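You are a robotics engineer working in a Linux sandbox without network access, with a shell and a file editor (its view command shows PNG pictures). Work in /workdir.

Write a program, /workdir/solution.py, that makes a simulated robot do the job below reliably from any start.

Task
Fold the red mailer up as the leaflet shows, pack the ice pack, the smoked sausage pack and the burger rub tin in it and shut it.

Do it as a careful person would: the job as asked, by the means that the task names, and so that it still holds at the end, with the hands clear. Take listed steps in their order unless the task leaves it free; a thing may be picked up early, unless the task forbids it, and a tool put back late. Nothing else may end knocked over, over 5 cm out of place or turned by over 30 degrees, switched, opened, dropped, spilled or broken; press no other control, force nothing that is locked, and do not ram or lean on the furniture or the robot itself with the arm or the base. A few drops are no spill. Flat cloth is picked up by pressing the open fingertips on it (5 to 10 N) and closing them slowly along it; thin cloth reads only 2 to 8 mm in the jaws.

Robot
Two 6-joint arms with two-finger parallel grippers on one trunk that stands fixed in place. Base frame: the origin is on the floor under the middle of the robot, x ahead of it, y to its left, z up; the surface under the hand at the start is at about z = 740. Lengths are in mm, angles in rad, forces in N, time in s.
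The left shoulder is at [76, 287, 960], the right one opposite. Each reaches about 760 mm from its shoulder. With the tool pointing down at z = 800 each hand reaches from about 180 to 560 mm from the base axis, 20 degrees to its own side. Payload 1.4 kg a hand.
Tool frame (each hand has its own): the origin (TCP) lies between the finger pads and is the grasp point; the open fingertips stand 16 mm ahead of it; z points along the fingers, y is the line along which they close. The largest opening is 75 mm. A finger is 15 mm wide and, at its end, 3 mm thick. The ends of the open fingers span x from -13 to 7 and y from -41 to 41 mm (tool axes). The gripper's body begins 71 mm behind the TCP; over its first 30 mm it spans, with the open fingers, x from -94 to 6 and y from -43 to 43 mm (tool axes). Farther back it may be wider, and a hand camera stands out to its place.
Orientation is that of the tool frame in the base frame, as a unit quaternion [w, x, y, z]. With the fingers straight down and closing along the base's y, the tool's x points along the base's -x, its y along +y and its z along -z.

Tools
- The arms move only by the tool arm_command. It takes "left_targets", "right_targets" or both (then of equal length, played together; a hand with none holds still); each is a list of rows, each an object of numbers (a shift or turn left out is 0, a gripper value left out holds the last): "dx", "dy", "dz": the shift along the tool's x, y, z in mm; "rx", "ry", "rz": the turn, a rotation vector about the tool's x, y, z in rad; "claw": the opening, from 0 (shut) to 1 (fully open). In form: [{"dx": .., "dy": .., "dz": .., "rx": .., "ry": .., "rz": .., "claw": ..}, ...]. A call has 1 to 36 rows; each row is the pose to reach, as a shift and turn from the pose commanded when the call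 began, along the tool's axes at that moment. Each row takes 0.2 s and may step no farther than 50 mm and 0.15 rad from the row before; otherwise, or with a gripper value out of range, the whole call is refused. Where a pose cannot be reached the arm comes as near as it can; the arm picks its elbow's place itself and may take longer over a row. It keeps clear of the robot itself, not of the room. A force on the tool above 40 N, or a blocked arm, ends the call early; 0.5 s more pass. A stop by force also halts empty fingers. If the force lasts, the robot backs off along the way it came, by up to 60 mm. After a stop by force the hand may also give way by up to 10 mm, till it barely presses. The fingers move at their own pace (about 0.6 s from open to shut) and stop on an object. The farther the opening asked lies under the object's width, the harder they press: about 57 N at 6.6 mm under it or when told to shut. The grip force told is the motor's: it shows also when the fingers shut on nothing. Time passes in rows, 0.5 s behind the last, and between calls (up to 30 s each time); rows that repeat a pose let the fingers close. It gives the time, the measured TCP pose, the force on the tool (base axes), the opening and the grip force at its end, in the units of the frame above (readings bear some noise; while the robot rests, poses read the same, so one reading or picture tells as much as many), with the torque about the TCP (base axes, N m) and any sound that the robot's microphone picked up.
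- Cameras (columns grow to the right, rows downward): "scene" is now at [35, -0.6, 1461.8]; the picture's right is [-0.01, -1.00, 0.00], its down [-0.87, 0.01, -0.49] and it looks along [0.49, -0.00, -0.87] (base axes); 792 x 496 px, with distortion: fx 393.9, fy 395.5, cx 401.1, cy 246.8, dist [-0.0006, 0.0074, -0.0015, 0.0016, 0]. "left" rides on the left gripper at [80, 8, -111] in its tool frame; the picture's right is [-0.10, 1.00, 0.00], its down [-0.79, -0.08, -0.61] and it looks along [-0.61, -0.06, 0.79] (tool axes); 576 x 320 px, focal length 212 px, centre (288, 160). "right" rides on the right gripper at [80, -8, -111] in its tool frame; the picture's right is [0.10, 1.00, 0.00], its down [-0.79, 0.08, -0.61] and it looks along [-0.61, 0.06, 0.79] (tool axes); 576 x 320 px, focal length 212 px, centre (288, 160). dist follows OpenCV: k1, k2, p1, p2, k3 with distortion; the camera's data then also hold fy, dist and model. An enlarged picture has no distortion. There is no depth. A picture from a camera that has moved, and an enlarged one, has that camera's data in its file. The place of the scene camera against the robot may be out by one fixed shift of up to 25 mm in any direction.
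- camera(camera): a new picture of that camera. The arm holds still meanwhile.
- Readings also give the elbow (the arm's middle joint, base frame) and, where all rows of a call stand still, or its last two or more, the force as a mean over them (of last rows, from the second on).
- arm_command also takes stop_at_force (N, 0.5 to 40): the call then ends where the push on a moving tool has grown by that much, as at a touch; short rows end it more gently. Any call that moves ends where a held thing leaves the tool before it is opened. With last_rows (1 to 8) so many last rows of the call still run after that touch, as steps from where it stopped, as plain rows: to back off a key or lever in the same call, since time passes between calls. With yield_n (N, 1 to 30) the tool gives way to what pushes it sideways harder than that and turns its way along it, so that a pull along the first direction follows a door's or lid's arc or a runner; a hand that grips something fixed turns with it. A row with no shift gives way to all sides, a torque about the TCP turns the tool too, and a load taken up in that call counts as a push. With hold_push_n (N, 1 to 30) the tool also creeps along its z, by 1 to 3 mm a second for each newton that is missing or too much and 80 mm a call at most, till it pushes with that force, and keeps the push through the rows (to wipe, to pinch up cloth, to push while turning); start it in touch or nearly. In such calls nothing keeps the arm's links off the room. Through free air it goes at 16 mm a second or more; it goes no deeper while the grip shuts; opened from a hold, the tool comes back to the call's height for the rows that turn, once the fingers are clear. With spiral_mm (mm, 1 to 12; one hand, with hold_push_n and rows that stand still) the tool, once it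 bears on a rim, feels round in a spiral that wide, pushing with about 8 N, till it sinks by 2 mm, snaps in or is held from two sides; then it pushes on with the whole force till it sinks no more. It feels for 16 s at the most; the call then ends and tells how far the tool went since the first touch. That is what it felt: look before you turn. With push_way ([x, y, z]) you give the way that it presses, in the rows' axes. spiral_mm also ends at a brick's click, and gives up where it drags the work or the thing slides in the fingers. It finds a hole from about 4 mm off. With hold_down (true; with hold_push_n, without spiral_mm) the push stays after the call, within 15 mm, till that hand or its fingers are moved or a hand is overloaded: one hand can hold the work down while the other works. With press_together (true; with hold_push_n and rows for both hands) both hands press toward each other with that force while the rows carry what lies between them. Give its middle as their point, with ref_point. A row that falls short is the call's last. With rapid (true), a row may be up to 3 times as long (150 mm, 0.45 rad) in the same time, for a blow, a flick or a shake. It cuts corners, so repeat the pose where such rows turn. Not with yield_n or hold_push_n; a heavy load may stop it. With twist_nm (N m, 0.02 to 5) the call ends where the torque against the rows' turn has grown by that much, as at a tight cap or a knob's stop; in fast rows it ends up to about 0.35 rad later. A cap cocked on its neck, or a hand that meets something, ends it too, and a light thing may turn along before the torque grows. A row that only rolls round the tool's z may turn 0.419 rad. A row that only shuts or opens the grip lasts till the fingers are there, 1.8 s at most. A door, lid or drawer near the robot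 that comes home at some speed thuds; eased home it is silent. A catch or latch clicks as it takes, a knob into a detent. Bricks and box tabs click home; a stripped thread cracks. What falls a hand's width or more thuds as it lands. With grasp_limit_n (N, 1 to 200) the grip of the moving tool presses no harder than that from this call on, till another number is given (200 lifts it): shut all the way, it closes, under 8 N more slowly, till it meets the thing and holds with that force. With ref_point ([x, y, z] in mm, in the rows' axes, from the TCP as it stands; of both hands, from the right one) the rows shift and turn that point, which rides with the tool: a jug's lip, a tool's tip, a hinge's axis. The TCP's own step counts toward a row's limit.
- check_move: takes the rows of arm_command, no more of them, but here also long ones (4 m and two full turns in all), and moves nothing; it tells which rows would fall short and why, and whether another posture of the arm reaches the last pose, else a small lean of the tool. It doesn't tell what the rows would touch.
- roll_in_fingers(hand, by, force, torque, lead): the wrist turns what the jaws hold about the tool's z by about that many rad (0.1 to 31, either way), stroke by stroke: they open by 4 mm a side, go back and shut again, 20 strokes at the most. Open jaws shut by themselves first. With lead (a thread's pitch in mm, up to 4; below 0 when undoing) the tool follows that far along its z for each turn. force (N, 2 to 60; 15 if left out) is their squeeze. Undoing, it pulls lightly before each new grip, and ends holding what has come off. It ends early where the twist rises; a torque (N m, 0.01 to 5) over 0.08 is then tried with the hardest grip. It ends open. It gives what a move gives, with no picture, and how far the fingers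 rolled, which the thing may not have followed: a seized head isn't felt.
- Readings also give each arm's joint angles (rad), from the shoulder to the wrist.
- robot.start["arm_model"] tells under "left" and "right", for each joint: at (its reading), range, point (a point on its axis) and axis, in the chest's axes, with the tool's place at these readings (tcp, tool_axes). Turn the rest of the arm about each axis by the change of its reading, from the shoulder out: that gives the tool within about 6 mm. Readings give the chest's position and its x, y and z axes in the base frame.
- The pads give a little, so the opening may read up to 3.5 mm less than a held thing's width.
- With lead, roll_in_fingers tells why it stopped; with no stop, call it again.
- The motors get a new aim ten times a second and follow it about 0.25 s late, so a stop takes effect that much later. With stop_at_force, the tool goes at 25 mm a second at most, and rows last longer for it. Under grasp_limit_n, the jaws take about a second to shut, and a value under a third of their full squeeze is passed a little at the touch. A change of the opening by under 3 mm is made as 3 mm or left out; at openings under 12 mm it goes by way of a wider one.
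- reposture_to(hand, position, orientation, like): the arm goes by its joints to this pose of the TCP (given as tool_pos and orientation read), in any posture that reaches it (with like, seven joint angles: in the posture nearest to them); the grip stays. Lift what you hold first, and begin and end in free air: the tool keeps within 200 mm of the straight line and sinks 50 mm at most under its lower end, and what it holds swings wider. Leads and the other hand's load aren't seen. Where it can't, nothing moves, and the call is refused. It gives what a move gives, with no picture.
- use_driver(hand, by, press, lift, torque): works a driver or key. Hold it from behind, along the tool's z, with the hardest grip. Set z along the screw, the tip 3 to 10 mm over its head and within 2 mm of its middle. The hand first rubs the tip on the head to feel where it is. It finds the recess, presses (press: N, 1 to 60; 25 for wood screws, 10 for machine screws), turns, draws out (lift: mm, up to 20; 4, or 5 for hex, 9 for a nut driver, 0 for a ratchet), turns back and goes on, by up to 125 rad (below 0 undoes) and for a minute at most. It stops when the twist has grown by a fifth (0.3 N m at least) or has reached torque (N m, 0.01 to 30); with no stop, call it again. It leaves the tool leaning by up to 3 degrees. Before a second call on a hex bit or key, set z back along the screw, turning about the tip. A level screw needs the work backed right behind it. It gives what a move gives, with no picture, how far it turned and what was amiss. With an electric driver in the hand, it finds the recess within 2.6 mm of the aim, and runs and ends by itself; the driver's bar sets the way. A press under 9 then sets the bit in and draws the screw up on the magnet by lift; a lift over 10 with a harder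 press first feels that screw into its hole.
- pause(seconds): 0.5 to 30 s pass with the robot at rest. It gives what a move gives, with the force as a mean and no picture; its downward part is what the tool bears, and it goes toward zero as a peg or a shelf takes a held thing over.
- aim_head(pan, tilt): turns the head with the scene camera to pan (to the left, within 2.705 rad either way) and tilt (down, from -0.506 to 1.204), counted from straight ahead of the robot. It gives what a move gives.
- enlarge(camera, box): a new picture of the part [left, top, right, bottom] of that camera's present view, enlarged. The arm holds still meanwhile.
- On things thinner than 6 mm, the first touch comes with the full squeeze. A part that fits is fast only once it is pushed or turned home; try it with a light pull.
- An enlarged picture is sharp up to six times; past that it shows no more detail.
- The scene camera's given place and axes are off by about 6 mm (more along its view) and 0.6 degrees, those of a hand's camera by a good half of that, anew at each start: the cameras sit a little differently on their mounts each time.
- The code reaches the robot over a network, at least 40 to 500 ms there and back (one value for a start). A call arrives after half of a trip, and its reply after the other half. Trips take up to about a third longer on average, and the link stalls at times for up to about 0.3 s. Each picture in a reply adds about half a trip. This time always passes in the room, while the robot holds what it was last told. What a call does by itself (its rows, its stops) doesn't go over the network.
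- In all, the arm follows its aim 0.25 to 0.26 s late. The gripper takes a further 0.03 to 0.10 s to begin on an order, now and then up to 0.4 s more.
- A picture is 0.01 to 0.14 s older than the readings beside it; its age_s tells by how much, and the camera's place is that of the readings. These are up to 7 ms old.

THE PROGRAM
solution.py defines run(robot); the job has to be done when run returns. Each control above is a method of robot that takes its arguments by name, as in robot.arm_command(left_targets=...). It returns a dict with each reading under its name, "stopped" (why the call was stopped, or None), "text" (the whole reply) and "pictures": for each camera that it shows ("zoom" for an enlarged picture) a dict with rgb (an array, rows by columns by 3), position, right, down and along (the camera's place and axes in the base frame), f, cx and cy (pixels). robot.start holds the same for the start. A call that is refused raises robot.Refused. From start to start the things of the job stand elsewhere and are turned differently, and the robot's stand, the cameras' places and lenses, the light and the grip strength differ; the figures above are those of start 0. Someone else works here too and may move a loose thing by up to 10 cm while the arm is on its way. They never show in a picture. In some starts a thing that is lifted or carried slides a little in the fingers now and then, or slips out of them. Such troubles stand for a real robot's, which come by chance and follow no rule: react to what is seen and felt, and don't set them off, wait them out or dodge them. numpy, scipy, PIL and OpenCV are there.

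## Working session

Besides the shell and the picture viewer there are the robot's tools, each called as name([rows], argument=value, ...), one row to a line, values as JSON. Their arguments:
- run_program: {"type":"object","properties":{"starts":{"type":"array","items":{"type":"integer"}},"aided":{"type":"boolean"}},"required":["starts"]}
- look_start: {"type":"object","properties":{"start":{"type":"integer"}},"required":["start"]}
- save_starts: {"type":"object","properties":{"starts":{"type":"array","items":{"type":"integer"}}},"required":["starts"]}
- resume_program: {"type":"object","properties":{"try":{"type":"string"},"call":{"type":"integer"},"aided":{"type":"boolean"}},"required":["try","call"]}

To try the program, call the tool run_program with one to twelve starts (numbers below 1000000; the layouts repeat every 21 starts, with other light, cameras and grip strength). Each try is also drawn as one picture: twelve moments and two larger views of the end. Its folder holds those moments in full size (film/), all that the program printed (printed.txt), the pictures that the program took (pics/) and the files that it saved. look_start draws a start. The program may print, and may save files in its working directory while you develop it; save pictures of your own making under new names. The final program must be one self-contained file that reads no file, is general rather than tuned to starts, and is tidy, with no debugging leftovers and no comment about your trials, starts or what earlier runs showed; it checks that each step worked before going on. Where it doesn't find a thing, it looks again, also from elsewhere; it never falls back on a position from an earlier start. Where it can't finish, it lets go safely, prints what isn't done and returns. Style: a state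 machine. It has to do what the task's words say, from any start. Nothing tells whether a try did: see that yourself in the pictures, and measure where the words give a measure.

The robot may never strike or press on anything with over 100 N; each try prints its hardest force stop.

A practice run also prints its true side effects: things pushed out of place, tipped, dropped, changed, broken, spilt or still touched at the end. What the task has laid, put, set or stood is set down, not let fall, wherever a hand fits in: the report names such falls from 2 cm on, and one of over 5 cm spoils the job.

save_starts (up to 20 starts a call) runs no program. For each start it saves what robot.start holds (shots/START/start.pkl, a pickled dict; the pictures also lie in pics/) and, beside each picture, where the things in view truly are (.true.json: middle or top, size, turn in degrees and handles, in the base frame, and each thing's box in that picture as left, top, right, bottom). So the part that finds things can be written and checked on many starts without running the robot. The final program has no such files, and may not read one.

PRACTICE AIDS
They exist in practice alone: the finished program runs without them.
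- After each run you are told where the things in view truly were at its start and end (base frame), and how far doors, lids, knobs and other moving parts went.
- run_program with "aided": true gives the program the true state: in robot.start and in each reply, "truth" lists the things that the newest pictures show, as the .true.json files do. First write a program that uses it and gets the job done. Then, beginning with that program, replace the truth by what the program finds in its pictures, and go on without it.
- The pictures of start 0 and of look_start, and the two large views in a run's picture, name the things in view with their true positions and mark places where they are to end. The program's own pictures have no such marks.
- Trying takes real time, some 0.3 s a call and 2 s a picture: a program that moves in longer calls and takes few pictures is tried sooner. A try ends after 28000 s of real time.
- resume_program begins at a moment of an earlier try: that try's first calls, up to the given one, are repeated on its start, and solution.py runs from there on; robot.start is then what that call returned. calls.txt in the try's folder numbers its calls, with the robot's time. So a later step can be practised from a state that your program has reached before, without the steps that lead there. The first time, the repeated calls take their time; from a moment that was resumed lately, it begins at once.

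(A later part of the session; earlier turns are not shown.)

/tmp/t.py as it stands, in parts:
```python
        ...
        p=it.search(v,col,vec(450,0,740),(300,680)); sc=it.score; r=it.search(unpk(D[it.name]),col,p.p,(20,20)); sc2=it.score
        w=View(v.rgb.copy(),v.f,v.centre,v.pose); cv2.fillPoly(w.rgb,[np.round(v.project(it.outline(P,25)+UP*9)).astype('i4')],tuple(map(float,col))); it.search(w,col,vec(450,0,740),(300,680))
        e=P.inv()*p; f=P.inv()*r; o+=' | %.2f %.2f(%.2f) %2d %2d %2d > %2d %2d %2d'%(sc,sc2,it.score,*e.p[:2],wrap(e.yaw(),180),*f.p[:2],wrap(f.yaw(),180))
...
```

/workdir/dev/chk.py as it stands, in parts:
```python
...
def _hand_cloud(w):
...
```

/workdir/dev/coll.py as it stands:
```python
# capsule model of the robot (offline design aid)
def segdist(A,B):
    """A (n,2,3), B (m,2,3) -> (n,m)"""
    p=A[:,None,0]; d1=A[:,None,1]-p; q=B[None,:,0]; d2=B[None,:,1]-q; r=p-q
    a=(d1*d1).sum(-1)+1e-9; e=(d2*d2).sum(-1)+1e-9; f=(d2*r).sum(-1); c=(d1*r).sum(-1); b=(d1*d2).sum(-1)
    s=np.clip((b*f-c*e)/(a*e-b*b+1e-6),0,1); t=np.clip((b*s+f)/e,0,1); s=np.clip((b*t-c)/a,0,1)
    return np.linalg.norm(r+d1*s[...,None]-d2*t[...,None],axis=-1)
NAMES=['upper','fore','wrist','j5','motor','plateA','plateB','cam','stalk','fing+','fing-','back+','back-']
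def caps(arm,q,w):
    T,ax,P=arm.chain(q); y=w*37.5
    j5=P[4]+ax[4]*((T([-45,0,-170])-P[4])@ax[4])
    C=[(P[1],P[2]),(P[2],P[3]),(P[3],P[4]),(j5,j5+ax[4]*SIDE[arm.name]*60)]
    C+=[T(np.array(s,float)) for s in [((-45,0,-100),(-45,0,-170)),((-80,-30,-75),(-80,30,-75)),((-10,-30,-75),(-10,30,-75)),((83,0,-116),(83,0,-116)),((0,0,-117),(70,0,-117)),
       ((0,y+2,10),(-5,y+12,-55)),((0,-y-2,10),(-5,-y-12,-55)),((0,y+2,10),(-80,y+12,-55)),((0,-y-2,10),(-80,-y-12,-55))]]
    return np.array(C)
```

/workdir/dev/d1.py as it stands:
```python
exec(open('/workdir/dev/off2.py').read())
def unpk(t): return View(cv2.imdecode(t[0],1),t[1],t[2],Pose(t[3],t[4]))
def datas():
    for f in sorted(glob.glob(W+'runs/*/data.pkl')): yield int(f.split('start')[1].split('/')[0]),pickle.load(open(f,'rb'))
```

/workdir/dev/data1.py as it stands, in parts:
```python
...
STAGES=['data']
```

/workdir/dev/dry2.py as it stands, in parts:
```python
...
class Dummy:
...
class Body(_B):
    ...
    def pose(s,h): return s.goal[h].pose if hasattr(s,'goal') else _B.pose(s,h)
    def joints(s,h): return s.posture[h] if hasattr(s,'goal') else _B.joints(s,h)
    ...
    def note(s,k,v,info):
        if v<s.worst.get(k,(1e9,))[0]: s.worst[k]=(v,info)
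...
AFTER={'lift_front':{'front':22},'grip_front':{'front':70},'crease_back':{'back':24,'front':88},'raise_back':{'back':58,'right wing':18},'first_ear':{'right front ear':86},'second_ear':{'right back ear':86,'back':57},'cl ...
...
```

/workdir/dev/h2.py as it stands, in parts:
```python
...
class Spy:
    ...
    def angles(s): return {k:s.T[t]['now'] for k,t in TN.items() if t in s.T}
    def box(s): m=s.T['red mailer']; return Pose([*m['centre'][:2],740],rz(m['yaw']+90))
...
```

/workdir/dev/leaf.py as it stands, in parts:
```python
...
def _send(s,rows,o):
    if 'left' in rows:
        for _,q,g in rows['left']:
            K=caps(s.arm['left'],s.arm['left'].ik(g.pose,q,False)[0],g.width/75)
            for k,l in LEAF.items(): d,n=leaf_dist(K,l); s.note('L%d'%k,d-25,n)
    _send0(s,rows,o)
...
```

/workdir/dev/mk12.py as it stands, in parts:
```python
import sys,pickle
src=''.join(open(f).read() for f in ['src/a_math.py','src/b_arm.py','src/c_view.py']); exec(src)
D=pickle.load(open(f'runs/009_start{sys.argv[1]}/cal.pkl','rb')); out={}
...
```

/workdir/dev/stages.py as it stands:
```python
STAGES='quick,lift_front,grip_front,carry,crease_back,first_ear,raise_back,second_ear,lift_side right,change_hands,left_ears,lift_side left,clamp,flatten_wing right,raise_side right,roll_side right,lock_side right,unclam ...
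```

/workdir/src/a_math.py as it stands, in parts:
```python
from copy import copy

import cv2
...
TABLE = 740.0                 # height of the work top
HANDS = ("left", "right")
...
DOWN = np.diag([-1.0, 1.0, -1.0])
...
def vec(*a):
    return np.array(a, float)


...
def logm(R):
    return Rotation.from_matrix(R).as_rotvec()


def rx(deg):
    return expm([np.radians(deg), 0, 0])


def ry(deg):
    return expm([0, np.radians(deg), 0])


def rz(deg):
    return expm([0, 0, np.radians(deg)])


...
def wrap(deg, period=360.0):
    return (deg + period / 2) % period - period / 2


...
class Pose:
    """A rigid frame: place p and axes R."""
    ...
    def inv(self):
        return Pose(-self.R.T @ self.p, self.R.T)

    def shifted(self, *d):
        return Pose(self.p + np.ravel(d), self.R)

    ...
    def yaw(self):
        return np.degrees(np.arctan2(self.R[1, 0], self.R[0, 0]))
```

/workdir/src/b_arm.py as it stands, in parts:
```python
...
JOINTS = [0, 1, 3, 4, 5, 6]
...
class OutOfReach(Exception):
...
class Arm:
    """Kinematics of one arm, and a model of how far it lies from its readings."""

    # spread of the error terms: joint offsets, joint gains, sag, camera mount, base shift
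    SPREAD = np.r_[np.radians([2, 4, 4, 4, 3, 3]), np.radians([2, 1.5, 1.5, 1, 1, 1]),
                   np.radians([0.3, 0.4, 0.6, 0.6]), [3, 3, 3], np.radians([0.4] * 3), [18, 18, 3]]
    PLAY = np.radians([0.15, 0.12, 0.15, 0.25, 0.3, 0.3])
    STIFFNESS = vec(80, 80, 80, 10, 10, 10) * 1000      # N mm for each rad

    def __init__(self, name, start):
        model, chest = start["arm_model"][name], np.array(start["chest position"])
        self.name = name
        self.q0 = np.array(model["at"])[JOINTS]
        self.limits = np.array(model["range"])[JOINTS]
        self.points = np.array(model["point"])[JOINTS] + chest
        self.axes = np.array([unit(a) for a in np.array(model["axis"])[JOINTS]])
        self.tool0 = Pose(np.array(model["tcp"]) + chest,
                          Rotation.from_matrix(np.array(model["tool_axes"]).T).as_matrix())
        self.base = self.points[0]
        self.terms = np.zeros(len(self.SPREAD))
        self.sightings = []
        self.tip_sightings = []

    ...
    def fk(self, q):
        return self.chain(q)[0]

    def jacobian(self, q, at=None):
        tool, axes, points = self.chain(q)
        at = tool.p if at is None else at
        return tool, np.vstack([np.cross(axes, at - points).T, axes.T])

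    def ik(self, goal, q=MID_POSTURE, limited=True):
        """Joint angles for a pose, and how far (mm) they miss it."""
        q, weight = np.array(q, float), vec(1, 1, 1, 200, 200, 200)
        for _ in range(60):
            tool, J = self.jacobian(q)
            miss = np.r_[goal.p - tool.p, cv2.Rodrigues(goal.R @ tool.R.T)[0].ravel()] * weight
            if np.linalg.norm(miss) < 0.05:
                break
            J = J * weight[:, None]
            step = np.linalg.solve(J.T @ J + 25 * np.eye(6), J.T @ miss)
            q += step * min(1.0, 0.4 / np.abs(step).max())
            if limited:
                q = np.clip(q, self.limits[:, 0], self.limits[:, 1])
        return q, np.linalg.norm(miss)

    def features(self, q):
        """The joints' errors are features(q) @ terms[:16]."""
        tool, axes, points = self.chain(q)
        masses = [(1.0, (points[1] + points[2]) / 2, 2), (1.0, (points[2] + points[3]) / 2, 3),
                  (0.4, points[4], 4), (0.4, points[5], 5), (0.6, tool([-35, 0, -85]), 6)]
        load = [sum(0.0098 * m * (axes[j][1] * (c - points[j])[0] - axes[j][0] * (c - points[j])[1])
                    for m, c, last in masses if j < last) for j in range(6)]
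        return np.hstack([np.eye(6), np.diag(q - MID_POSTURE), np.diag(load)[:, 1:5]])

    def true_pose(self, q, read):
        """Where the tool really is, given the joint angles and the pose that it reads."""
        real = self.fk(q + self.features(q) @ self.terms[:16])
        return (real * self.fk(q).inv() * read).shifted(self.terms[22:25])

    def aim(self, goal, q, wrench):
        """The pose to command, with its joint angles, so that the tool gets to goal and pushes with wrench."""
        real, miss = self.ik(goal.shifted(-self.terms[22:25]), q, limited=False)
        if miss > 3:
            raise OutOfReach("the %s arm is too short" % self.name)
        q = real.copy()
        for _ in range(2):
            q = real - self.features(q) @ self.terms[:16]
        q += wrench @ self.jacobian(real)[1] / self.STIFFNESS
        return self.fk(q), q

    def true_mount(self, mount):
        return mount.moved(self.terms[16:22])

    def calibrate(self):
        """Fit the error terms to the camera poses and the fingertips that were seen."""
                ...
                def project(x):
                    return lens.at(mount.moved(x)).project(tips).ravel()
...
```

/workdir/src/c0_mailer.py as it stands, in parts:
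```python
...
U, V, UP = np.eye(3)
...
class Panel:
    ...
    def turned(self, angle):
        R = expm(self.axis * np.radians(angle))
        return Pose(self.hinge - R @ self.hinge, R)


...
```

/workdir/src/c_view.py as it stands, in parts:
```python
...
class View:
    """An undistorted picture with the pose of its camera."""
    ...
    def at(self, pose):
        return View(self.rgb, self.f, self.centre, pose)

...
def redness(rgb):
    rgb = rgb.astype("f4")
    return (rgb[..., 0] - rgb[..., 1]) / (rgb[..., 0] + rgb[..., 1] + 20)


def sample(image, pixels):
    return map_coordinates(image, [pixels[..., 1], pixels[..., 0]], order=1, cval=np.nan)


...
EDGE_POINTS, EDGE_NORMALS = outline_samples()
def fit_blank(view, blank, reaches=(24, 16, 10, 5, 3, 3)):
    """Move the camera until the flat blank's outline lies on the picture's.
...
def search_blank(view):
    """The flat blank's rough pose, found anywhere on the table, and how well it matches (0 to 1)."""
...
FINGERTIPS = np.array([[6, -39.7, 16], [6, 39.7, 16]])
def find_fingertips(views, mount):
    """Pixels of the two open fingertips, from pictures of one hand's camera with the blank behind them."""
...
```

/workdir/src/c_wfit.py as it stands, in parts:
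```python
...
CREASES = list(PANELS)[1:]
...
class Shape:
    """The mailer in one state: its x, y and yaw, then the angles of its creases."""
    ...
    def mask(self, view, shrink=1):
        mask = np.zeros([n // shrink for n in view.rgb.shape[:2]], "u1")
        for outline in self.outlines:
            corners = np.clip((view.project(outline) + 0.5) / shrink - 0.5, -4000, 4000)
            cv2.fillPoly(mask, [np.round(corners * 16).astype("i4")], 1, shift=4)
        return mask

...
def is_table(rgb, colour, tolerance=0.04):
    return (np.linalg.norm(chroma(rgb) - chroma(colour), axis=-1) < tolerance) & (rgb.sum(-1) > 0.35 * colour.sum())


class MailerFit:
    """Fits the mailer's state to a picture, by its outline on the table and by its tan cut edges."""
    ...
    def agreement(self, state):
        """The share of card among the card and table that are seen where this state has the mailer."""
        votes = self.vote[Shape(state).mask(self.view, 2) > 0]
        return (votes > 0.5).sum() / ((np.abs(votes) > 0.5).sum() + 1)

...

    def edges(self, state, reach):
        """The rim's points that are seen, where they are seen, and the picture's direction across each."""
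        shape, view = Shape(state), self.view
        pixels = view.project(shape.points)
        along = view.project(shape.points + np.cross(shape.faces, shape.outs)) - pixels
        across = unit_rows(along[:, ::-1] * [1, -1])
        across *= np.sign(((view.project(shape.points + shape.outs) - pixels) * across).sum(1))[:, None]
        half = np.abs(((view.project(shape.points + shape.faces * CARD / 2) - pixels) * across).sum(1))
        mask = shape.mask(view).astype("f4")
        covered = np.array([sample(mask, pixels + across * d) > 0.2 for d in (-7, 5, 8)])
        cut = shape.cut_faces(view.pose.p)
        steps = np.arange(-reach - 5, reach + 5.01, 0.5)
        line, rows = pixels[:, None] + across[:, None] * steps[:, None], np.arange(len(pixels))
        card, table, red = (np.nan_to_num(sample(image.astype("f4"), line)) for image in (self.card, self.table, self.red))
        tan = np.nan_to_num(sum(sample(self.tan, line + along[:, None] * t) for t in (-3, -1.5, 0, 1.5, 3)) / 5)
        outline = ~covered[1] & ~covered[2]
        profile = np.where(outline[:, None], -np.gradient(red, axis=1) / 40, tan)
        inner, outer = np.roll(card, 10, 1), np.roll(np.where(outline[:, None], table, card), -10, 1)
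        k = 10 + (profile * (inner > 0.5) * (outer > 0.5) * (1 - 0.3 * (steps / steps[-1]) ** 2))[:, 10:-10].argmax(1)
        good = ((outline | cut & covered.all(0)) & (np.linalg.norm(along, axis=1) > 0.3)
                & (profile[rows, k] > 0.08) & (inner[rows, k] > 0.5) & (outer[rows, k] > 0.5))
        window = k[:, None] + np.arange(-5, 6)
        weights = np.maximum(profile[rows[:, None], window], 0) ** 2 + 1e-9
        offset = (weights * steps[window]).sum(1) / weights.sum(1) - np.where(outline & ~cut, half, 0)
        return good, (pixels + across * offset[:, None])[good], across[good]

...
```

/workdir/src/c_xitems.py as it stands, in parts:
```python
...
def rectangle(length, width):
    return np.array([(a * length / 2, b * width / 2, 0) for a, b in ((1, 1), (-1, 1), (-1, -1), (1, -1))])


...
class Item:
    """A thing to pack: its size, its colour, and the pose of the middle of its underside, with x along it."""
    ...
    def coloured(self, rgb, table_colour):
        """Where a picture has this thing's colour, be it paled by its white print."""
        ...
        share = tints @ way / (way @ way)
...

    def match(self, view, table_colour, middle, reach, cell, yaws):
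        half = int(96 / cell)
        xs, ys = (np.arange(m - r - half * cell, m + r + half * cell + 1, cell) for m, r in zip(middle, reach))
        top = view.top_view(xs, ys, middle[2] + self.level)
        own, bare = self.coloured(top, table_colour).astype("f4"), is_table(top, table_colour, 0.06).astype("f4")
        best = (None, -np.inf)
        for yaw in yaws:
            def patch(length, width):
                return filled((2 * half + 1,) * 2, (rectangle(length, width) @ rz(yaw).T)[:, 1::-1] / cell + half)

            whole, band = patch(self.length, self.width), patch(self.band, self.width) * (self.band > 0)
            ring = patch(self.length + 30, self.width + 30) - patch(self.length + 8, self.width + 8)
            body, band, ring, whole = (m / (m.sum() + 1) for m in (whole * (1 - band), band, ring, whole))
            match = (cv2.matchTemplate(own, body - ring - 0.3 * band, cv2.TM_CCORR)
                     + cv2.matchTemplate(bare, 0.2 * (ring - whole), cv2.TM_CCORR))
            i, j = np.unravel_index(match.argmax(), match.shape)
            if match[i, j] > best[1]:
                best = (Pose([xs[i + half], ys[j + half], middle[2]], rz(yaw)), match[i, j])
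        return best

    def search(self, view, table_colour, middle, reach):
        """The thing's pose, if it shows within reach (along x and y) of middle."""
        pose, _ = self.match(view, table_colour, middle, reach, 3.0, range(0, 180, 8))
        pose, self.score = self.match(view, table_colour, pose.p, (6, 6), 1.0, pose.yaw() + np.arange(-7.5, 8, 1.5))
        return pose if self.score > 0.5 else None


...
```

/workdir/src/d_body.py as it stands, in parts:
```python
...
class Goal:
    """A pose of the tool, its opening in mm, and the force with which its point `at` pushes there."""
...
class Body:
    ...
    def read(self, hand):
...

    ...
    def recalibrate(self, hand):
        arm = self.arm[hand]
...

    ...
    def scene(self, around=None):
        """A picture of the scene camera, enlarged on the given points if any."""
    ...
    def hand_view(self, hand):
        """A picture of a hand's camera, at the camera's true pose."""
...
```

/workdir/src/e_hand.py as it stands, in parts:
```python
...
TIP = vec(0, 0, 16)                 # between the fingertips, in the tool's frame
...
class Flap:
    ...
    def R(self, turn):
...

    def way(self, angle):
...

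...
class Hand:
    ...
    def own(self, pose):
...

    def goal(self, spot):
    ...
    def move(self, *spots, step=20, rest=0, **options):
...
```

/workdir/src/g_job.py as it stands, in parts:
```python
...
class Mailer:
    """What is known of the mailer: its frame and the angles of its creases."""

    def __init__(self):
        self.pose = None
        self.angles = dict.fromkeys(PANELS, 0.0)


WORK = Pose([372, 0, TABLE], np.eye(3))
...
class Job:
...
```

```bash
cd /workdir && python3 - <<'E'
s=open('src/c_xitems.py').read()
s=s.replace('''        own, bare = self.coloured(top, table_colour).astype("f4"), is_table(top, table_colour, 0.06).astype("f4")
''','''        own = self.coloured(top, table_colour).astype("f4")
        bare = (is_table(top, table_colour, 0.06) | (redness(top) > 0.25)) * (1 - own)
''').replace("0.2 * (ring - whole)","0.4 * (ring - whole)").replace("- 0.3 * band","- 0.5 * band").replace("self.score > 0.5","self.score > 0.75")
open('src/c_xitems.py','w').write(s)
s=open('/tmp/t.py').read()
s=s.replace("it.search(w,col,vec(450,0,740),(300,680))","fp=it.match(w,col,vec(450,0,740),(300,680),3.,range(0,180,8)); it.search(w,col,vec(450,0,740),(300,680)); o+=' %d,%d'%tuple(fp[0].p[:2]) if it.band else ''")
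open('/tmp/t.py','w').write(s)
E
python3 /tmp/t.py | cut -c1-140
```

```text
 1 | 1.24 1.18(0.26) -3  0  1 > -1  0  1 441,-47 | 1.20 1.16(0.55)  0  0  0 >  0  0  0 | 0.96 1.06(0.32) -1  0 -1 >  0  0 -1 2.0s [  0.   0.
11 | 1.25 1.21(0.27) -1 -3  0 > -2 -3  0 399,-113 | 1.15 1.06(0.42)  3  0  1 >  2 -1  0 | 1.01 1.10(0.29)  2  4  0 >  2  3  0 1.9s [0. 0. 2.
13 | 1.24 1.20(0.27) -2 -1  0 > -3 -1  0 480,-17 | 1.22 1.11(0.54)  2 -1  0 >  2 -2 -1 | 1.01 1.09(0.31) -1  0  0 > -1  0  0 1.9s [0. 0. 4.]
14 | 1.26 1.20(0.30) -3  0  1 > -2  0  0 666,607 | 1.25 1.19(0.70)  1  0  1 >  2  0  1 | 0.92 1.04(0.29)  1  0  0 >  1  0  0 1.9s [  0.   0.
16 | 1.15 1.16(0.28)  0  1  0 >  0  2  0 738,439 | 1.15 1.07(0.54)  0 -1  0 >  0 -1  1 | 0.94 1.05(0.29)  0 -2  0 >  0 -4  0 2.0s [ 0. -0.  
18 | 1.04 1.15(0.29) -5  1  0 > -4  1  0 597,583 | 1.25 1.14(0.50)  1  0  0 >  0  0  0 | 1.01 1.09(0.29)  3  1  1 >  3  1  1 1.9s [  0.  -0.
 2 | 1.30 1.23(0.28)  0  1  0 >  0  1  0 732,448 | 1.22 0.81(0.49) -2 -3  2 > -1 -4  0 | 0.95 0.96(0.31)  0  0  1 >  1  0  1 1.9s [0. 0. 4.]
 3 | 1.07 1.12(0.28) -4  3 -3 > -4  3  1 696,235 | 1.25 1.19(0.37) -3  0  0 > -2  1  0 | 1.01 1.09(0.24)  2  2 -1 >  1  1 -1 1.9s [  0.   0.
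 7 | 1.27 1.19(0.28) -2  0  0 > -2  0  0 627,622 | 1.28 1.12(0.61)  0  0  0 >  0  0  0 | 1.00 1.09(0.33)  1  0 -1 >  0 -1  0 1.9s [ 0.  0. -
 8 | 1.24 1.13(0.26) -4 -3 -2 > -4 -4  0 684,535 | 1.32 1.22(0.60)  0  1  0 >  0  2  0 | 0.91 1.04(0.33)  0 -2  0 > -1 -2  0 1.9s [  0.  -0.
```

```bash
cd /workdir && grep -h -o '@[0-9]*,[-0-9]*,74[0-9],[-0-9]*' runs/045*/log.txt runs/050*/log.txt runs/056*/log.txt | uniq | tr '\n' ' '; echo; sed -n '1,95p' runs/050*/log.txt | cut -c1-150
```

```text
@372,14,742,-2 @371,15,742,-2 @375,14,742,-2 @378,16,742,0 @382,21,745,2 @378,19,746,0 @375,18,745,-1 @375,18,743,-1 @375,18,741,-1 @380,20,741,3 @376,18,747,1 @376,18,744,1 @375,19,742,0 @378,21,741,1 @380,22,741,2 @384,24,743,2 @381,23,742,2 @380,22,747,1 @377,21,745,2 @375,21,744,2 @373,20,743,2 @374,20,741,2 @382,21,742,4 @382,22,744,5 @381,20,742,5 @383,20,741,5 @380,8,741,6 @531,-244,749,82 @397,11,741,7 @386,9,741,2 @373,5,741,-3 @375,5,742,-3 @381,10,741,1 @379,9,741,0 @383,4,741,-2 @381,6,741,-1 @372,5,741,-3 @358,3,741,-8 @343,4,741,-12 @330,5,741,-16 @323,7,741,-17 @271,28,741,-28 @270,31,741,-27 @269,33,741,-26 @266,40,741,-23 @379,8,741,7 @381,9,741,6 @383,9,741,5 
292 r roll at 12,99,104 err 0,-1,-2 F -1,1,0 w75/0 | Router=74 Rtop=3 Rinner=59
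294 r roll at 9,77,95 err -3,-1,-2 F -1,1,1 w75/0 | Router=84 Rtop=5 Rinner=67
296 r roll at 8,72,80 err -4,5,-4 F -0,0,3 w75/0 | Rtop=8 Rinner=84
298 r roll at 8,73,67 err -4,7,-2 F -0,1,4 w75/0 | Rtop=10 Rinner=100
300 r roll at 13,72,61 err 1,3,6 F -2,-0,4 w75/0 | RBear=90 Rinner=105
302 r roll at 22,70,59 err 10,-5,13 F -1,-2,4 w75/0 | 
304 r squeeze at 33,89,50 err 13,-14,18 F -1,-0,3 w52/0 | Rtop=8 Rinner=112
306 r squeeze at 34,92,41 err 14,-12,19 F 0,-0,5 w40/0 | RFear=90 Router=87 Rinner=126
308 r squeeze at 33,96,32 err 13,-9,14 F 0,-1,5 w26/8 | Router=90 Rtop=12 Rinner=140
310 r squeeze at 32,97,31 err 12,-8,13 F -1,0,5 w24/9 | Rtop=17 Rinner=138
312 r squeeze at 32,98,31 err 12,-7,13 F 1,0,4 w23/9 | Rtop=20
314 r squeeze at 32,98,31 err 12,-7,13 F 0,1,6 w21/11 | Rtop=23 Rinner=136
== roll_side ck 16 call 314 t 400.2
316 r press at -30,100,85 err 2,-5,12 F -6,2,12 w19/8 | Rtop=31 Rinner=133
318 r press at -30,101,79 err 2,-3,6 F -4,-0,18 w16/8 | Rtop=40 Rinner=129
320 r press at -31,102,77 err 1,-3,4 F -4,-1,23 w13/9 | Rtop=46 Rinner=126
  STOP 322 stopped in row 4 (right hand): the held thing left the tool; the commanded pose is now the measured one
324 r press at -28,102,80 err -2,0,-1 F 1,1,2 w10/5 | Rtop=56 Rinner=122 @382,21,742,4 t0
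326 r press at -35,106,71 err -3,1,-2 F 2,-4,28 w9/2 | Rtop=59 Rinner=120
328 r press at -35,106,70 err -3,1,-3 F 1,-3,30 w9/1 | 
330 r press at -28,103,79 err 4,-2,6 F -1,-0,4 w9/3 | Rtop=61 Rinner=118
336 r press at -29,103,78 err 3,-2,5 F 2,-1,7 w8/49 | 
338 r press at -30,104,77 err 2,-1,4 F 1,-1,13 w8/49 | 
340 r press at -33,105,75 err -1,1,2 F 0,-0,22 w8/48 | 
342 r press at -34,106,71 err -2,1,-2 F 2,-1,24 w8/49 | 
344 r press at -35,106,70 err -3,2,-3 F 0,0,28 w8/49 | 
346 r press at -35,107,70 err -3,2,-3 F 1,-2,31 w8/49 | 
348 r press at -29,102,78 err 3,-2,5 F -3,2,11 w8/48 | 
354 r press at -29,101,78 err 3,-4,5 F -2,2,11 w10/1 | Rtop=63 Rinner=116
356 r press at -30,102,77 err 2,-3,4 F 0,0,16 w10/1 | 
358 r press at -34,103,73 err -2,-1,0 F -0,1,24 w10/1 | Rtop=68 Rinner=111
360 r press at -35,104,70 err -3,-0,-3 F 1,-0,26 w10/2 | 
362 r press at -35,105,70 err -3,0,-3 F 2,-3,27 w10/1 | Rtop=70 Rinner=109
364 r press at -35,105,69 err -3,1,-4 F 2,-2,31 w10/1 | 
366 r press at -31,103,75 err 1,-1,4 F 0,-0,21 w10/1 | 
367 look 
== lock_side ck 17 call 367 t 460.5
377 look LFear=86
== unclamp ck 18 call 377 t 470.3
383 l jam at -6,220,19 err 1,-6,6 F 0,4,4 w16/9 | back=90 Linner=32
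385 l grab at -9,202,43 err -2,-1,-1 F 1,0,-1 w2/28 | Louter=5 Ltop=11 Linner=45
387 l bent at -9,176,53 err -3,3,-0 F -1,2,1 w2/28 | Louter=8 Linner=79
  STOP 389 stopped in row 7 (right hand): the held thing left the tool; the commanded pose is now the measured one
391 l sweep 45 lag 15.5 f 1.4 at -14,150,86 err -0,0,-0 F 0,0,-0 w2/28 | Louter=37 Ltop=8 Linner=71 Rtop=66 Rinner=113 @382,22,744,5 t1
393 l sweep 75 lag -9.0 f 4.3 at -13,97,115 err -1,-9,1 F -2,7,-0 w2/28 | LFear=89 LBear=89 Louter=85 Ltop=0 Linner=28 Rtop=68
395 l sweep 88 lag -2.1 f 3.7 at -13,88,116 err -1,-2,1 F -4,10,-1 w2/28 | LFear=92 LBear=92 Louter=90 Linner=24 Rtop=70 Rinner=110
397 l swung at -8,86,119 err -1,-2,1 F -0,5,0 w2/29 | Rtop=72 Rinner=108
406 look back=84 Louter=50 Linner=44
== raise_side ck 19 call 406 t 506.6
410 l roll at 10,98,104 err -2,-2,-2 F -1,2,1 w75/0 | Louter=80 Ltop=3 Linner=52
412 l roll at 7,74,95 err -5,-3,-2 F -1,2,1 w75/0 | Louter=90 Ltop=5 Linner=60 Rtop=74 Rinner=106
414 l roll at 6,71,79 err -6,4,-4 F 1,1,3 w75/0 | Ltop=9 Linner=78 @381,20,742,5 t0
416 l roll at 6,72,65 err -6,6,-4 F 0,0,3 w75/0 | Ltop=12 Linner=98
418 l roll at 11,71,57 err -1,2,2 F 0,-1,4 w75/1 | LFear=89 LBear=89 Louter=82 Linner=110
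420 l roll at 16,68,55 err 4,-7,9 F -1,-2,4 w75/0 | Ltop=10
422 l squeeze at 25,90,39 err 5,-13,7 F -1,0,2 w52/1 | Louter=87 Linner=122
424 l squeeze at 23,94,27 err 3,-10,5 F 0,0,2 w40/0 | Louter=90 Linner=137
  STOP 426 stopped in row 3 (left hand): the held thing left the tool; the commanded pose is now the measured one
428 l squeeze at 23,95,27 err -1,-0,-1 F -0,0,-0 w27/4 | Ltop=23 Linner=133 Rtop=77 Rinner=104
430 l squeeze at 23,97,26 err -2,1,-1 F -1,4,1 w21/10 | Ltop=32 Linner=130 Rinner=102
432 l squeeze at 23,101,26 err -1,6,-2 F 2,-1,-1 w14/11 | Ltop=46 Linner=126 Rtop=79
  STOP 434 stopped in row 4 (left hand): the held thing left the tool; the commanded pose is now the measured one
436 l squeeze at 23,104,25 err -0,-0,-0 F 0,-1,0 w10/4 | Ltop=58 Linner=121
== roll_side ck 20 call 436 t 539.7
  TEXT 438 ['heard: click, click']
438 l press at -35,105,78 err -3,0,5 F -3,-0,11 w9/1 | Ltop=60 Linner=119 Rinner=100 @383,20,741,5 t0
440 l press at -35,106,76 err -3,1,5 F -4,1,21 w9/2 | Ltop=77 Linner=103
441 look 
== lock_side ck 21 call 441 t 544.3
  TEXT 443 ['heard: click, click']
464 look front=89 back=89 lid=-1 Ltop=79 Linner=100 @380,8,741,6 t0
== leave_sides ck 22 call 464 t 569.7
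473 r picked at 119,264,9 err 1,-1,2 F 0,-0,-0 w55/17 | ice@531,-244,749,82 t0
475 r lifted at 114,264,86 err -5,-1,-8 F -1,-0,-3 w55/17 | ice@525,-244,826,82 t1
483 r placed at -0,1,18 err -2,1,4 F -2,1,3 w55/17 | ice@380,6,756,96 t9
490 look ice@380,6,752,96 t0
500 l picked at -31,388,5 err -1,1,-0 F 0,-0,0 w42/12 | 
502 l lifted at -33,385,88 err -4,-3,-5 F -0,1,-3 w42/12 | smo@306,389,832,0 t1
510 l placed at -2,2,28 err -4,2,-2 F -1,1,1 w42/11 | smo@376,3,773,-85 t9
517 look smo@378,4,770,-86 t0
528 r picked at -24,362,7 err -1,1,0 F 0,-1,1 w54/16 | 
530 r lifted at -27,361,91 err -4,-1,-3 F -1,0,-1 w54/16 | bur@392,-352,833,-58 t1
540 r placed at 1,1,50 err -1,1,0 F -2,0,2 w54/15 | smo@375,4,770,-86 t0 bur@381,3,792,97 t9
547 look bur@379,2,788,96 t0
== pack ck 23 call 547 t 682.6
553 r tuck held at 67,31,242 err 0,0,2 F 1,1,2 w2/34 | tuck=5
555 r tuck bent at 31,30,212 err 1,0,2 F 0,-0,2 w2/35 | lid=5 tuck=69 @397,11,741,7 t0 ice@396,9,752,97 t0 smo@391,7,770,-85 t0 bur@395,6,788,97 t0
564 look lid=1 tuck=38
== crease_tuck ck 24 call 564 t 708.0
568 r tuck at 66,33,227 err 9,3,-3 F 6,-2,4 w72/0 | lid=6 tuck=43
570 r tuck at 65,34,214 err 14,4,-5 F -7,3,-0 w72/0 | back=91 lid=9 tuck=46
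572 r tuck at 70,34,207 err 20,4,1 F 2,-1,4 w72/0 | lid=12 tuck=40
574 r tuck at 73,34,203 err 23,4,9 F 2,-1,8 w72/0 | tuck=38
576 r tuck at 76,34,204 err 27,4,22 F 1,0,11 w58/0 | lid=7
578 r tuck at 82,33,204 err 34,3,33 F 4,2,14 w41/0 | lid=0
```

```bash
cd /workdir
cat > /tmp/t.py <<'E'
exec(open('/workdir/dev/d1.py').read())
for s,D in datas():
    v=unpk(D['whole']); z=unpk(D['zoom']); box,_=search_blank(v); cam,_,_=fit_blank(z,box)
    turn=logm(cam.R@z.pose.R.T)[2]; fix=Pose(z.pose.p*[1,1,0],rz(-np.degrees(turn)))*Pose(-cam.p*[1,1,0],np.eye(3)); box=fix*box
    m=D['T0']['red mailer']; o='%2d true shift %s'%(s,(box.p-m['centre'])[:2].round())
    for h in HANDS:
        arm=Arm(h,D['start']); S=[]; V_=[]
        for pk_,q,rd,mt in D[h]:
            w=unpk(pk_); c,cov,n=fit_blank(w,box); S.append((q,Pose(*rd),Pose(*mt),c,cov)); V_.append(w)
        tips=find_fingertips(V_,Pose(*mt))
        if tips is not None: arm.tip_sightings.append((View(None,w.f,w.centre,None),Pose(*mt),FINGERTIPS,tips))
        arm.sightings=S; arm.calibrate(); full=arm.terms.copy(); E=[]
        for k in range(len(S)):
            arm.sightings=S[:k]+S[k+1:]; arm.calibrate(); q,rd,mt,c,cov=S[k]
            seen=c*arm.true_mount(mt).inv(); E.append(seen(TIP)-arm.true_pose(q,rd)(TIP)); arm.terms=full.copy()
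        E=np.array(E); o+=' | %s loo %s max %.1f sh %s mt %s'%(tips is not None,np.sqrt((E**2).mean(0)),np.linalg.norm(E,axis=1).max(),full[22:].round(),full[16:19].round())
    print(o)
E
python3 /tmp/t.py
cat > /tmp/t2.py <<'E'
import sys; sys.argv=['x','385 0 0','1','1']
exec(open('/workdir/dev/dry2.py').read())
LOW=[]; _send=Body.send
def send(s,rows,o):
    for h,r in rows.items():
        for _,q,g in r:
            P=(J.mailer.pose.inv()*g.pose)(_hand_cloud(g.width)[0][::5]); P=P[P[:,2]<34]
            if len(P): LOW.append((st,P[:,0].min(),P[:,0].max(),np.abs(P[:,1]).max()))
    _send(s,rows,o)
Body.send=send; rep=lambda t:None
J=Job(Dummy()); J.mailer.pose=Pose([378,0,740],rz(0)); J.body.move(45,left=J.left.parking,right=J.right.parking)
for st in STAGES[1:22]:
    name,*a=st.split(); getattr(J,name)(*[getattr(J,h) for h in a]); J.mailer.angles.update(AFTER.get(st,{}))
    L=np.array([l[1:] for l in LOW if l[0]==st])
    if len(L): print(st,int(L[:,0].min()),int(L[:,1].max()),int(L[:,2].max()),end='; ')
E
python3 /tmp/t2.py
```

```text
 1 true shift [-19. -11.] | True loo [1.3 1.  1.1] max 3.5 sh [-20.  -9.   2.] mt [-1. -0.  1.] | True loo [6.7 3.7 8.8] max 35.6 sh [-34.  -6.   1.] mt [-1.  1.  0.]
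11 true shift [-5. -8.] | True loo [1.  1.  1.1] max 3.1 sh [-14.  -8.   1.] mt [ 3. -1. -5.] | True loo [0.5 0.8 0.4] max 1.8 sh [-3. -5.  0.] mt [ 0.  1. -1.]
13 true shift [  8. -14.] | True loo [1.1 1.2 1.2] max 3.4 sh [ 11. -13.   1.] mt [ 1. -3.  2.] | True loo [1.  1.2 1. ] max 2.6 sh [ 25. -14.   0.] mt [-2. -0.  3.]
14 true shift [-15.   6.] | True loo [0.7 0.9 0.8] max 2.3 sh [-19.   4.  -1.] mt [-5. -2.  6.] | True loo [1.  0.9 1.1] max 2.8 sh [-10.   8.  -1.] mt [ 2.  2. -4.]
16 true shift [15. 19.] | True loo [1.  0.9 0.5] max 2.6 sh [19. 10.  1.] mt [ 2. -1. -2.] | True loo [1.4 1.1 1. ] max 3.2 sh [24. 22.  3.] mt [ 1. -1.  0.]
18 true shift [  3. -15.] | True loo [1.7 1.5 1.9] max 4.4 sh [ -6. -13.   2.] mt [-0. -3. -3.] | True loo [3.2 2.3 4.1] max 15.0 sh [-16. -13.   1.] mt [4. 1. 3.]
 2 true shift [-5. 13.] | True loo [0.8 0.7 0.9] max 2.3 sh [-14.   8.  -1.] mt [-4. -0.  4.] | True loo [1.  1.1 1.1] max 3.0 sh [-9. 11.  2.] mt [ 1. -5. -0.]
 3 true shift [-13. -19.] | True loo [1.4 1.2 1. ] max 3.7 sh [ -3. -25.  -0.] mt [ 0. -4.  4.] | True loo [1.1 1.2 1.2] max 2.9 sh [-15. -15.   2.] mt [-4. -2.  4.]
 7 true shift [ 12. -10.] | True loo [0.9 1.3 1.2] max 3.3 sh [ 29. -11.  -2.] mt [ 2. -1.  4.] | True loo [1.1 1.1 1.4] max 3.1 sh [29. -6. -1.] mt [-1.  4.  3.]
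 8 true shift [ 6. -7.] | True loo [0.7 0.8 1. ] max 2.1 sh [-3. -8.  1.] mt [1. 1. 2.] | True loo [0.9 0.9 1. ] max 2.6 sh [ 7. -5.  2.] mt [ 3. -1.  0.]
box 385 0 0
lift_front -148 0 56; grip_front -145 -73 58; crease_back 97 116 74; first_ear -90 -15 156; raise_back 180 209 207; second_ear 74 156 197; lift_side right -18 83 262; left_ears -90 159 197; lift_side left -18 80 262; clamp -6 29 133; raise_side right -36 4 269; roll_side right 5 29 130; lock_side right 9 40 119; unclamp left -6 29 137; raise_side left -32 5 267; roll_side left 5 29 130; lock_side left 9 40 118; leave_sides 10 40 131; 
```

```bash
cd /workdir && cp -r src dev/src_ctx8 && python3 - <<'E'
s=open('src/b_arm.py').read()
a=s.index('    def ik(self'); b=s.index('    def features')
s=s[:a]+'''    def ik(self, goal, q, limits):
        """Joint angles for a pose, and by how much they miss it. At a joint's limit the tool's turn gives way."""
        weight, q = vec(1, 1, 1, 40, 40, 40), np.clip(q, *limits.T)
        for _ in range(60):
            tool, J = self.jacobian(q)
            miss = np.r_[goal.p - tool.p, cv2.Rodrigues(goal.R @ tool.R.T)[0].ravel()]
            J = J * weight[:, None]
            for _ in range(2):
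                step = np.linalg.solve(J.T @ J + 4 * np.eye(6), J.T @ (miss * weight))
                stuck = (q <= limits[:, 0]) & (step < 0) | (q >= limits[:, 1]) & (step > 0)
                if not stuck.any():
                    break
                J = J * ~stuck
            if np.abs(step).max() < 1e-4:
                break
            q = np.clip(q + step * min(1.0, 0.3 / np.abs(step).max()), *limits.T)
        return q, miss

'''+s[b:]
a=s.index('        real, miss = self.ik(goal.shifted'); b=s.index('    def true_mount')
s=s[:a]+'''        real = q + self.features(q) @ self.terms[:16]
        for _ in range(2):
            lead = wrench @ self.jacobian(real)[1] / self.STIFFNESS - self.features(q) @ self.terms[:16]
            limits = self.limits - lead[:, None]
            limits[2, 0] = max(limits[2, 0], self.STRETCHED)
            real, miss = self.ik(goal.shifted(-self.terms[22:25]), real, limits)
            q = real + lead
        if np.linalg.norm(miss[:3]) > 2.5 or np.linalg.norm(miss[3:]) > np.radians(14):
            raise OutOfReach("the %s arm does not reach so far" % self.name)
        self.given = np.degrees(np.linalg.norm(miss[3:]))
        return self.fk(q), q

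'''+s[b:]
s=s.replace('''np.array(model["range"])[JOINTS]''','''np.array(model["range"])[JOINTS] + np.radians([1.5, -1.5])''')
s=s.replace('''      # N mm for each rad
''','''      # N mm for each rad
    STRETCHED = np.radians(28)                          # the elbow's angle near full stretch
''')
open('src/b_arm.py','w').write(s)
E
cat > src/f_sight.py <<'E'


# ---------------------------------------------------------------- what the robot knows of the table

# Poses of the left hand from which its camera sees the blank: place, then pitch, roll and turn.
SURVEY = ((370, 240, 820, 5, -45, -85), (320, 200, 870, -30, -15, -125), (340, 0, 870, -45, -50, -115),
          (430, 60, 840, -50, -45, -65), (330, 110, 890, -35, -15, -30), (290, 110, 840, -30, -35, 55),
          (370, 40, 830, -50, 20, 45), (440, 20, 840, 5, -10, 20), (310, 210, 870, 20, -45, 35),
          (380, 80, 900, -10, -10, -40), (460, 30, 900, -25, 20, -120))
GAZES = ((0.0, 1.08), (0.4, 1.0), (-0.4, 1.0))
MIDDLE = vec(450, 0, TABLE)


class Mailer:
    """What is known of the mailer: its frame and the angles of its creases."""

    def __init__(self):
        self.pose = None
        self.angles = dict.fromkeys(CREASES, 0.0)

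    def state(self):
        return np.r_[self.pose.p[:2], self.pose.yaw(), [self.angles[name] for name in CREASES]]

    def off(self, pose):
        """How far (mm, degrees) the mailer lies from a pose."""
        return np.linalg.norm(self.pose.p - pose.p), abs(wrap(self.pose.yaw() - pose.yaw()))


class Sight:
    """Finds things with the cameras, and learns from the flat blank how the cameras and arms truly lie."""

    def __init__(self, body, mailer):
        self.body, self.mailer = body, mailer
        self.gaze = self.table_colour = None

    def aim_head(self, gaze):
        self.body.robot.aim_head(pan=gaze[0], tilt=gaze[1])
        return self.body.scene()

    def find_blank(self):
        body = self.body
        body.head_turn, body.head_shift = np.eye(3), np.zeros(3)
        for self.gaze in GAZES:
            blank, match = search_blank(self.aim_head(self.gaze))
            view = body.scene(blank(EDGE_POINTS))
            camera, _, count = fit_blank(view, blank)
            if match > 0.5 and count > 120:
                break
        else:
            return False
        turn = np.degrees(logm(camera.R @ view.pose.R.T)[2])
        level = Pose(view.pose.p * (1 - UP), rz(-turn)) * Pose(-camera.p * (1 - UP), np.eye(3))
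        self.mailer.pose, camera = level * blank, level * camera
        body.head_shift, body.head_turn = camera.p - view.pose.p, view.pose.R.T @ camera.R
        beside = view.at(camera).project(self.mailer.pose(EDGE_POINTS + 15 * EDGE_NORMALS))
        self.table_colour = np.nanmedian([sample(view.rgb[..., c].astype("f4"), beside) for c in range(3)], 1)
        body.scene()
        return True

    def calibrate(self, hand):
        """Look at the blank from many postures. Tells whether the sightings agree."""
        body, name, arm, shots = self.body, hand.name, self.body.arm[hand.name], []

        def sight(view, q, read):
            expected = arm.true_pose(q, read) * arm.true_mount(view.mount)
            camera, spread, count = fit_blank(view.at(expected), self.mailer.pose)
            if count > 50:
                arm.sightings.append((q, read, view.mount, camera, spread))

        arm.sightings, arm.tip_sightings = [], []
        for x, y, z, pitch, roll, turn in SURVEY:
            try:
                hand.move(Goal(hand.own(Pose([x, y, z], ry(pitch) @ rx(roll) @ rz(turn) @ DOWN)), 75), step=45, rest=1)
            except OutOfReach:
                continue
            shots.append((body.hand_view(name), body.joints(name), body.read(name)))
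            sight(*shots[-1])
            body.recalibrate(name)
        hand.move(hand.own(Pose([350, 250, 950], ry(-12) @ DOWN)), hand.parking, step=45)
        views = [shot[0] for shot in shots]
        tips = find_fingertips(views, views[0].mount) if views else None
        if tips is not None:
            arm.tip_sightings.append((views[0].at(None), views[0].mount, FINGERTIPS, tips))
        for _ in range(2):
            arm.sightings = []
            for shot in shots:
                sight(*shot)
            body.recalibrate(name)
        misses = [np.linalg.norm(seen.p - (arm.true_pose(q, read) * arm.true_mount(mount)).p)
                  for q, read, mount, seen, _ in arm.sightings]
        hand.note("misses %s" % np.round(misses, 1))
        return sum(miss < 4 for miss in misses) >= 7

    def recentre(self):
        """Shift the common frame to where the arms reckon their hands to be."""
        body = self.body
        shift = (1 - UP) * np.mean([read.p - arm.true_pose(q, read).p
                                    for arm in body.arm.values() for q, read, *_ in arm.sightings], 0)
        self.mailer.pose, body.head_shift = self.mailer.pose.shifted(shift), body.head_shift + shift
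        for name, arm in body.arm.items():
            arm.terms[22:25] += shift
            body.goal[name].pose = body.goal[name].pose.shifted(shift)
        body.scene()

    def look(self, expected=None, slack=1.0):
        """Measure the mailer anew. expected gives, for the creases that may have moved, a guess and its spread."""
        mailer = self.mailer
        guess, spread = mailer.state(), np.r_[vec(6, 6, 2) * slack, np.full(len(CREASES), 3.0)]
        for name, (angle, unsure) in (expected or {}).items():
            k = 3 + CREASES.index(name)
            guess[k], spread[k] = angle, unsure
        around = np.vstack(Shape(guess).outlines + [mailer.pose(rectangle(300, 420))])
        fit = MailerFit(self.body.scene(np.vstack([around + 30 * way for way in (U, -U, V, -V)])), self.table_colour)
        state, _ = fit.fit(guess, spread)
        if fit.agreement(state) < 0.93:
            wide = MailerFit(self.body.scene(), self.table_colour)
            guess = wide.search(guess)
            fit = MailerFit(self.body.scene(np.vstack(Shape(guess).outlines)), self.table_colour)
            state, _ = fit.fit(guess, np.maximum(spread, np.r_[8, 8, 3, np.full(len(CREASES), 8)]))
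        mailer.pose = Pose([*state[:2], TABLE], rz(state[2]))
        mailer.angles.update(zip(CREASES, state[3:]))
        self.last = (fit, guess, spread, state)

    def find(self, item):
        """Look for a thing all over the table, if need be with the head turned."""
        pose = item.search(self.body.scene(), self.table_colour, MIDDLE, (300, 680))
        if pose is None:
            for gaze in GAZES:
                pose = pose or item.search(self.aim_head(gaze), self.table_colour, MIDDLE, (330, 760))
            self.aim_head(self.gaze)
        item.pose = pose
        return pose is not None

    def find_below(self, hand, item):
        """The pose of a thing that the hand has come over, from the hand's camera."""
        pose = item.search(self.body.hand_view(hand.name), self.table_colour, item.pose.p, (60, 60))
        if pose is not None and pose.R[:, 0] @ item.pose.R[:, 0] < 0:
            pose = pose * Pose(np.zeros(3), rz(180))
        return pose

    def colours(self, points):
        """The colours that the last whole picture has at these points."""
        view = self.body.whole
        pixels = view.project(points)
        return np.nan_to_num(np.stack([sample(view.rgb[..., c].astype("f4"), pixels) for c in range(3)], -1))

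    def bare(self, points):
        return is_table(self.colours(points), self.table_colour, 0.05)
E
python3 - <<'E'
s=open('/workdir/src/c_wfit.py').read()
s=s.replace('''    def edges(self''','''    def search(self, state):
        """The best pose within a hand's length of this state's."""
        for steps in ((20, 20, 10), (7, 7, 3)):
            count = 6 if steps[0] > 10 else 2
            shifts = product(range(-count, count + 1), range(-count, count + 1), range(-3, 4))
            trials = [np.r_[state[:3] + vec(*shift) * steps, state[3:]] for shift in shifts]
            state = max(trials, key=lambda trial: (Shape(trial).mask(self.view, 2) * self.vote).sum())
        return state

    def edges(self''',1)
open('/workdir/src/c_wfit.py','w').write(s)
s=open('/workdir/src/a_math.py').read()
s=s.replace("from copy import copy\n","from collections import Counter\nfrom copy import copy\nfrom itertools import product\n")
open('/workdir/src/a_math.py','w').write(s)
E
```

```text
(no output)
```

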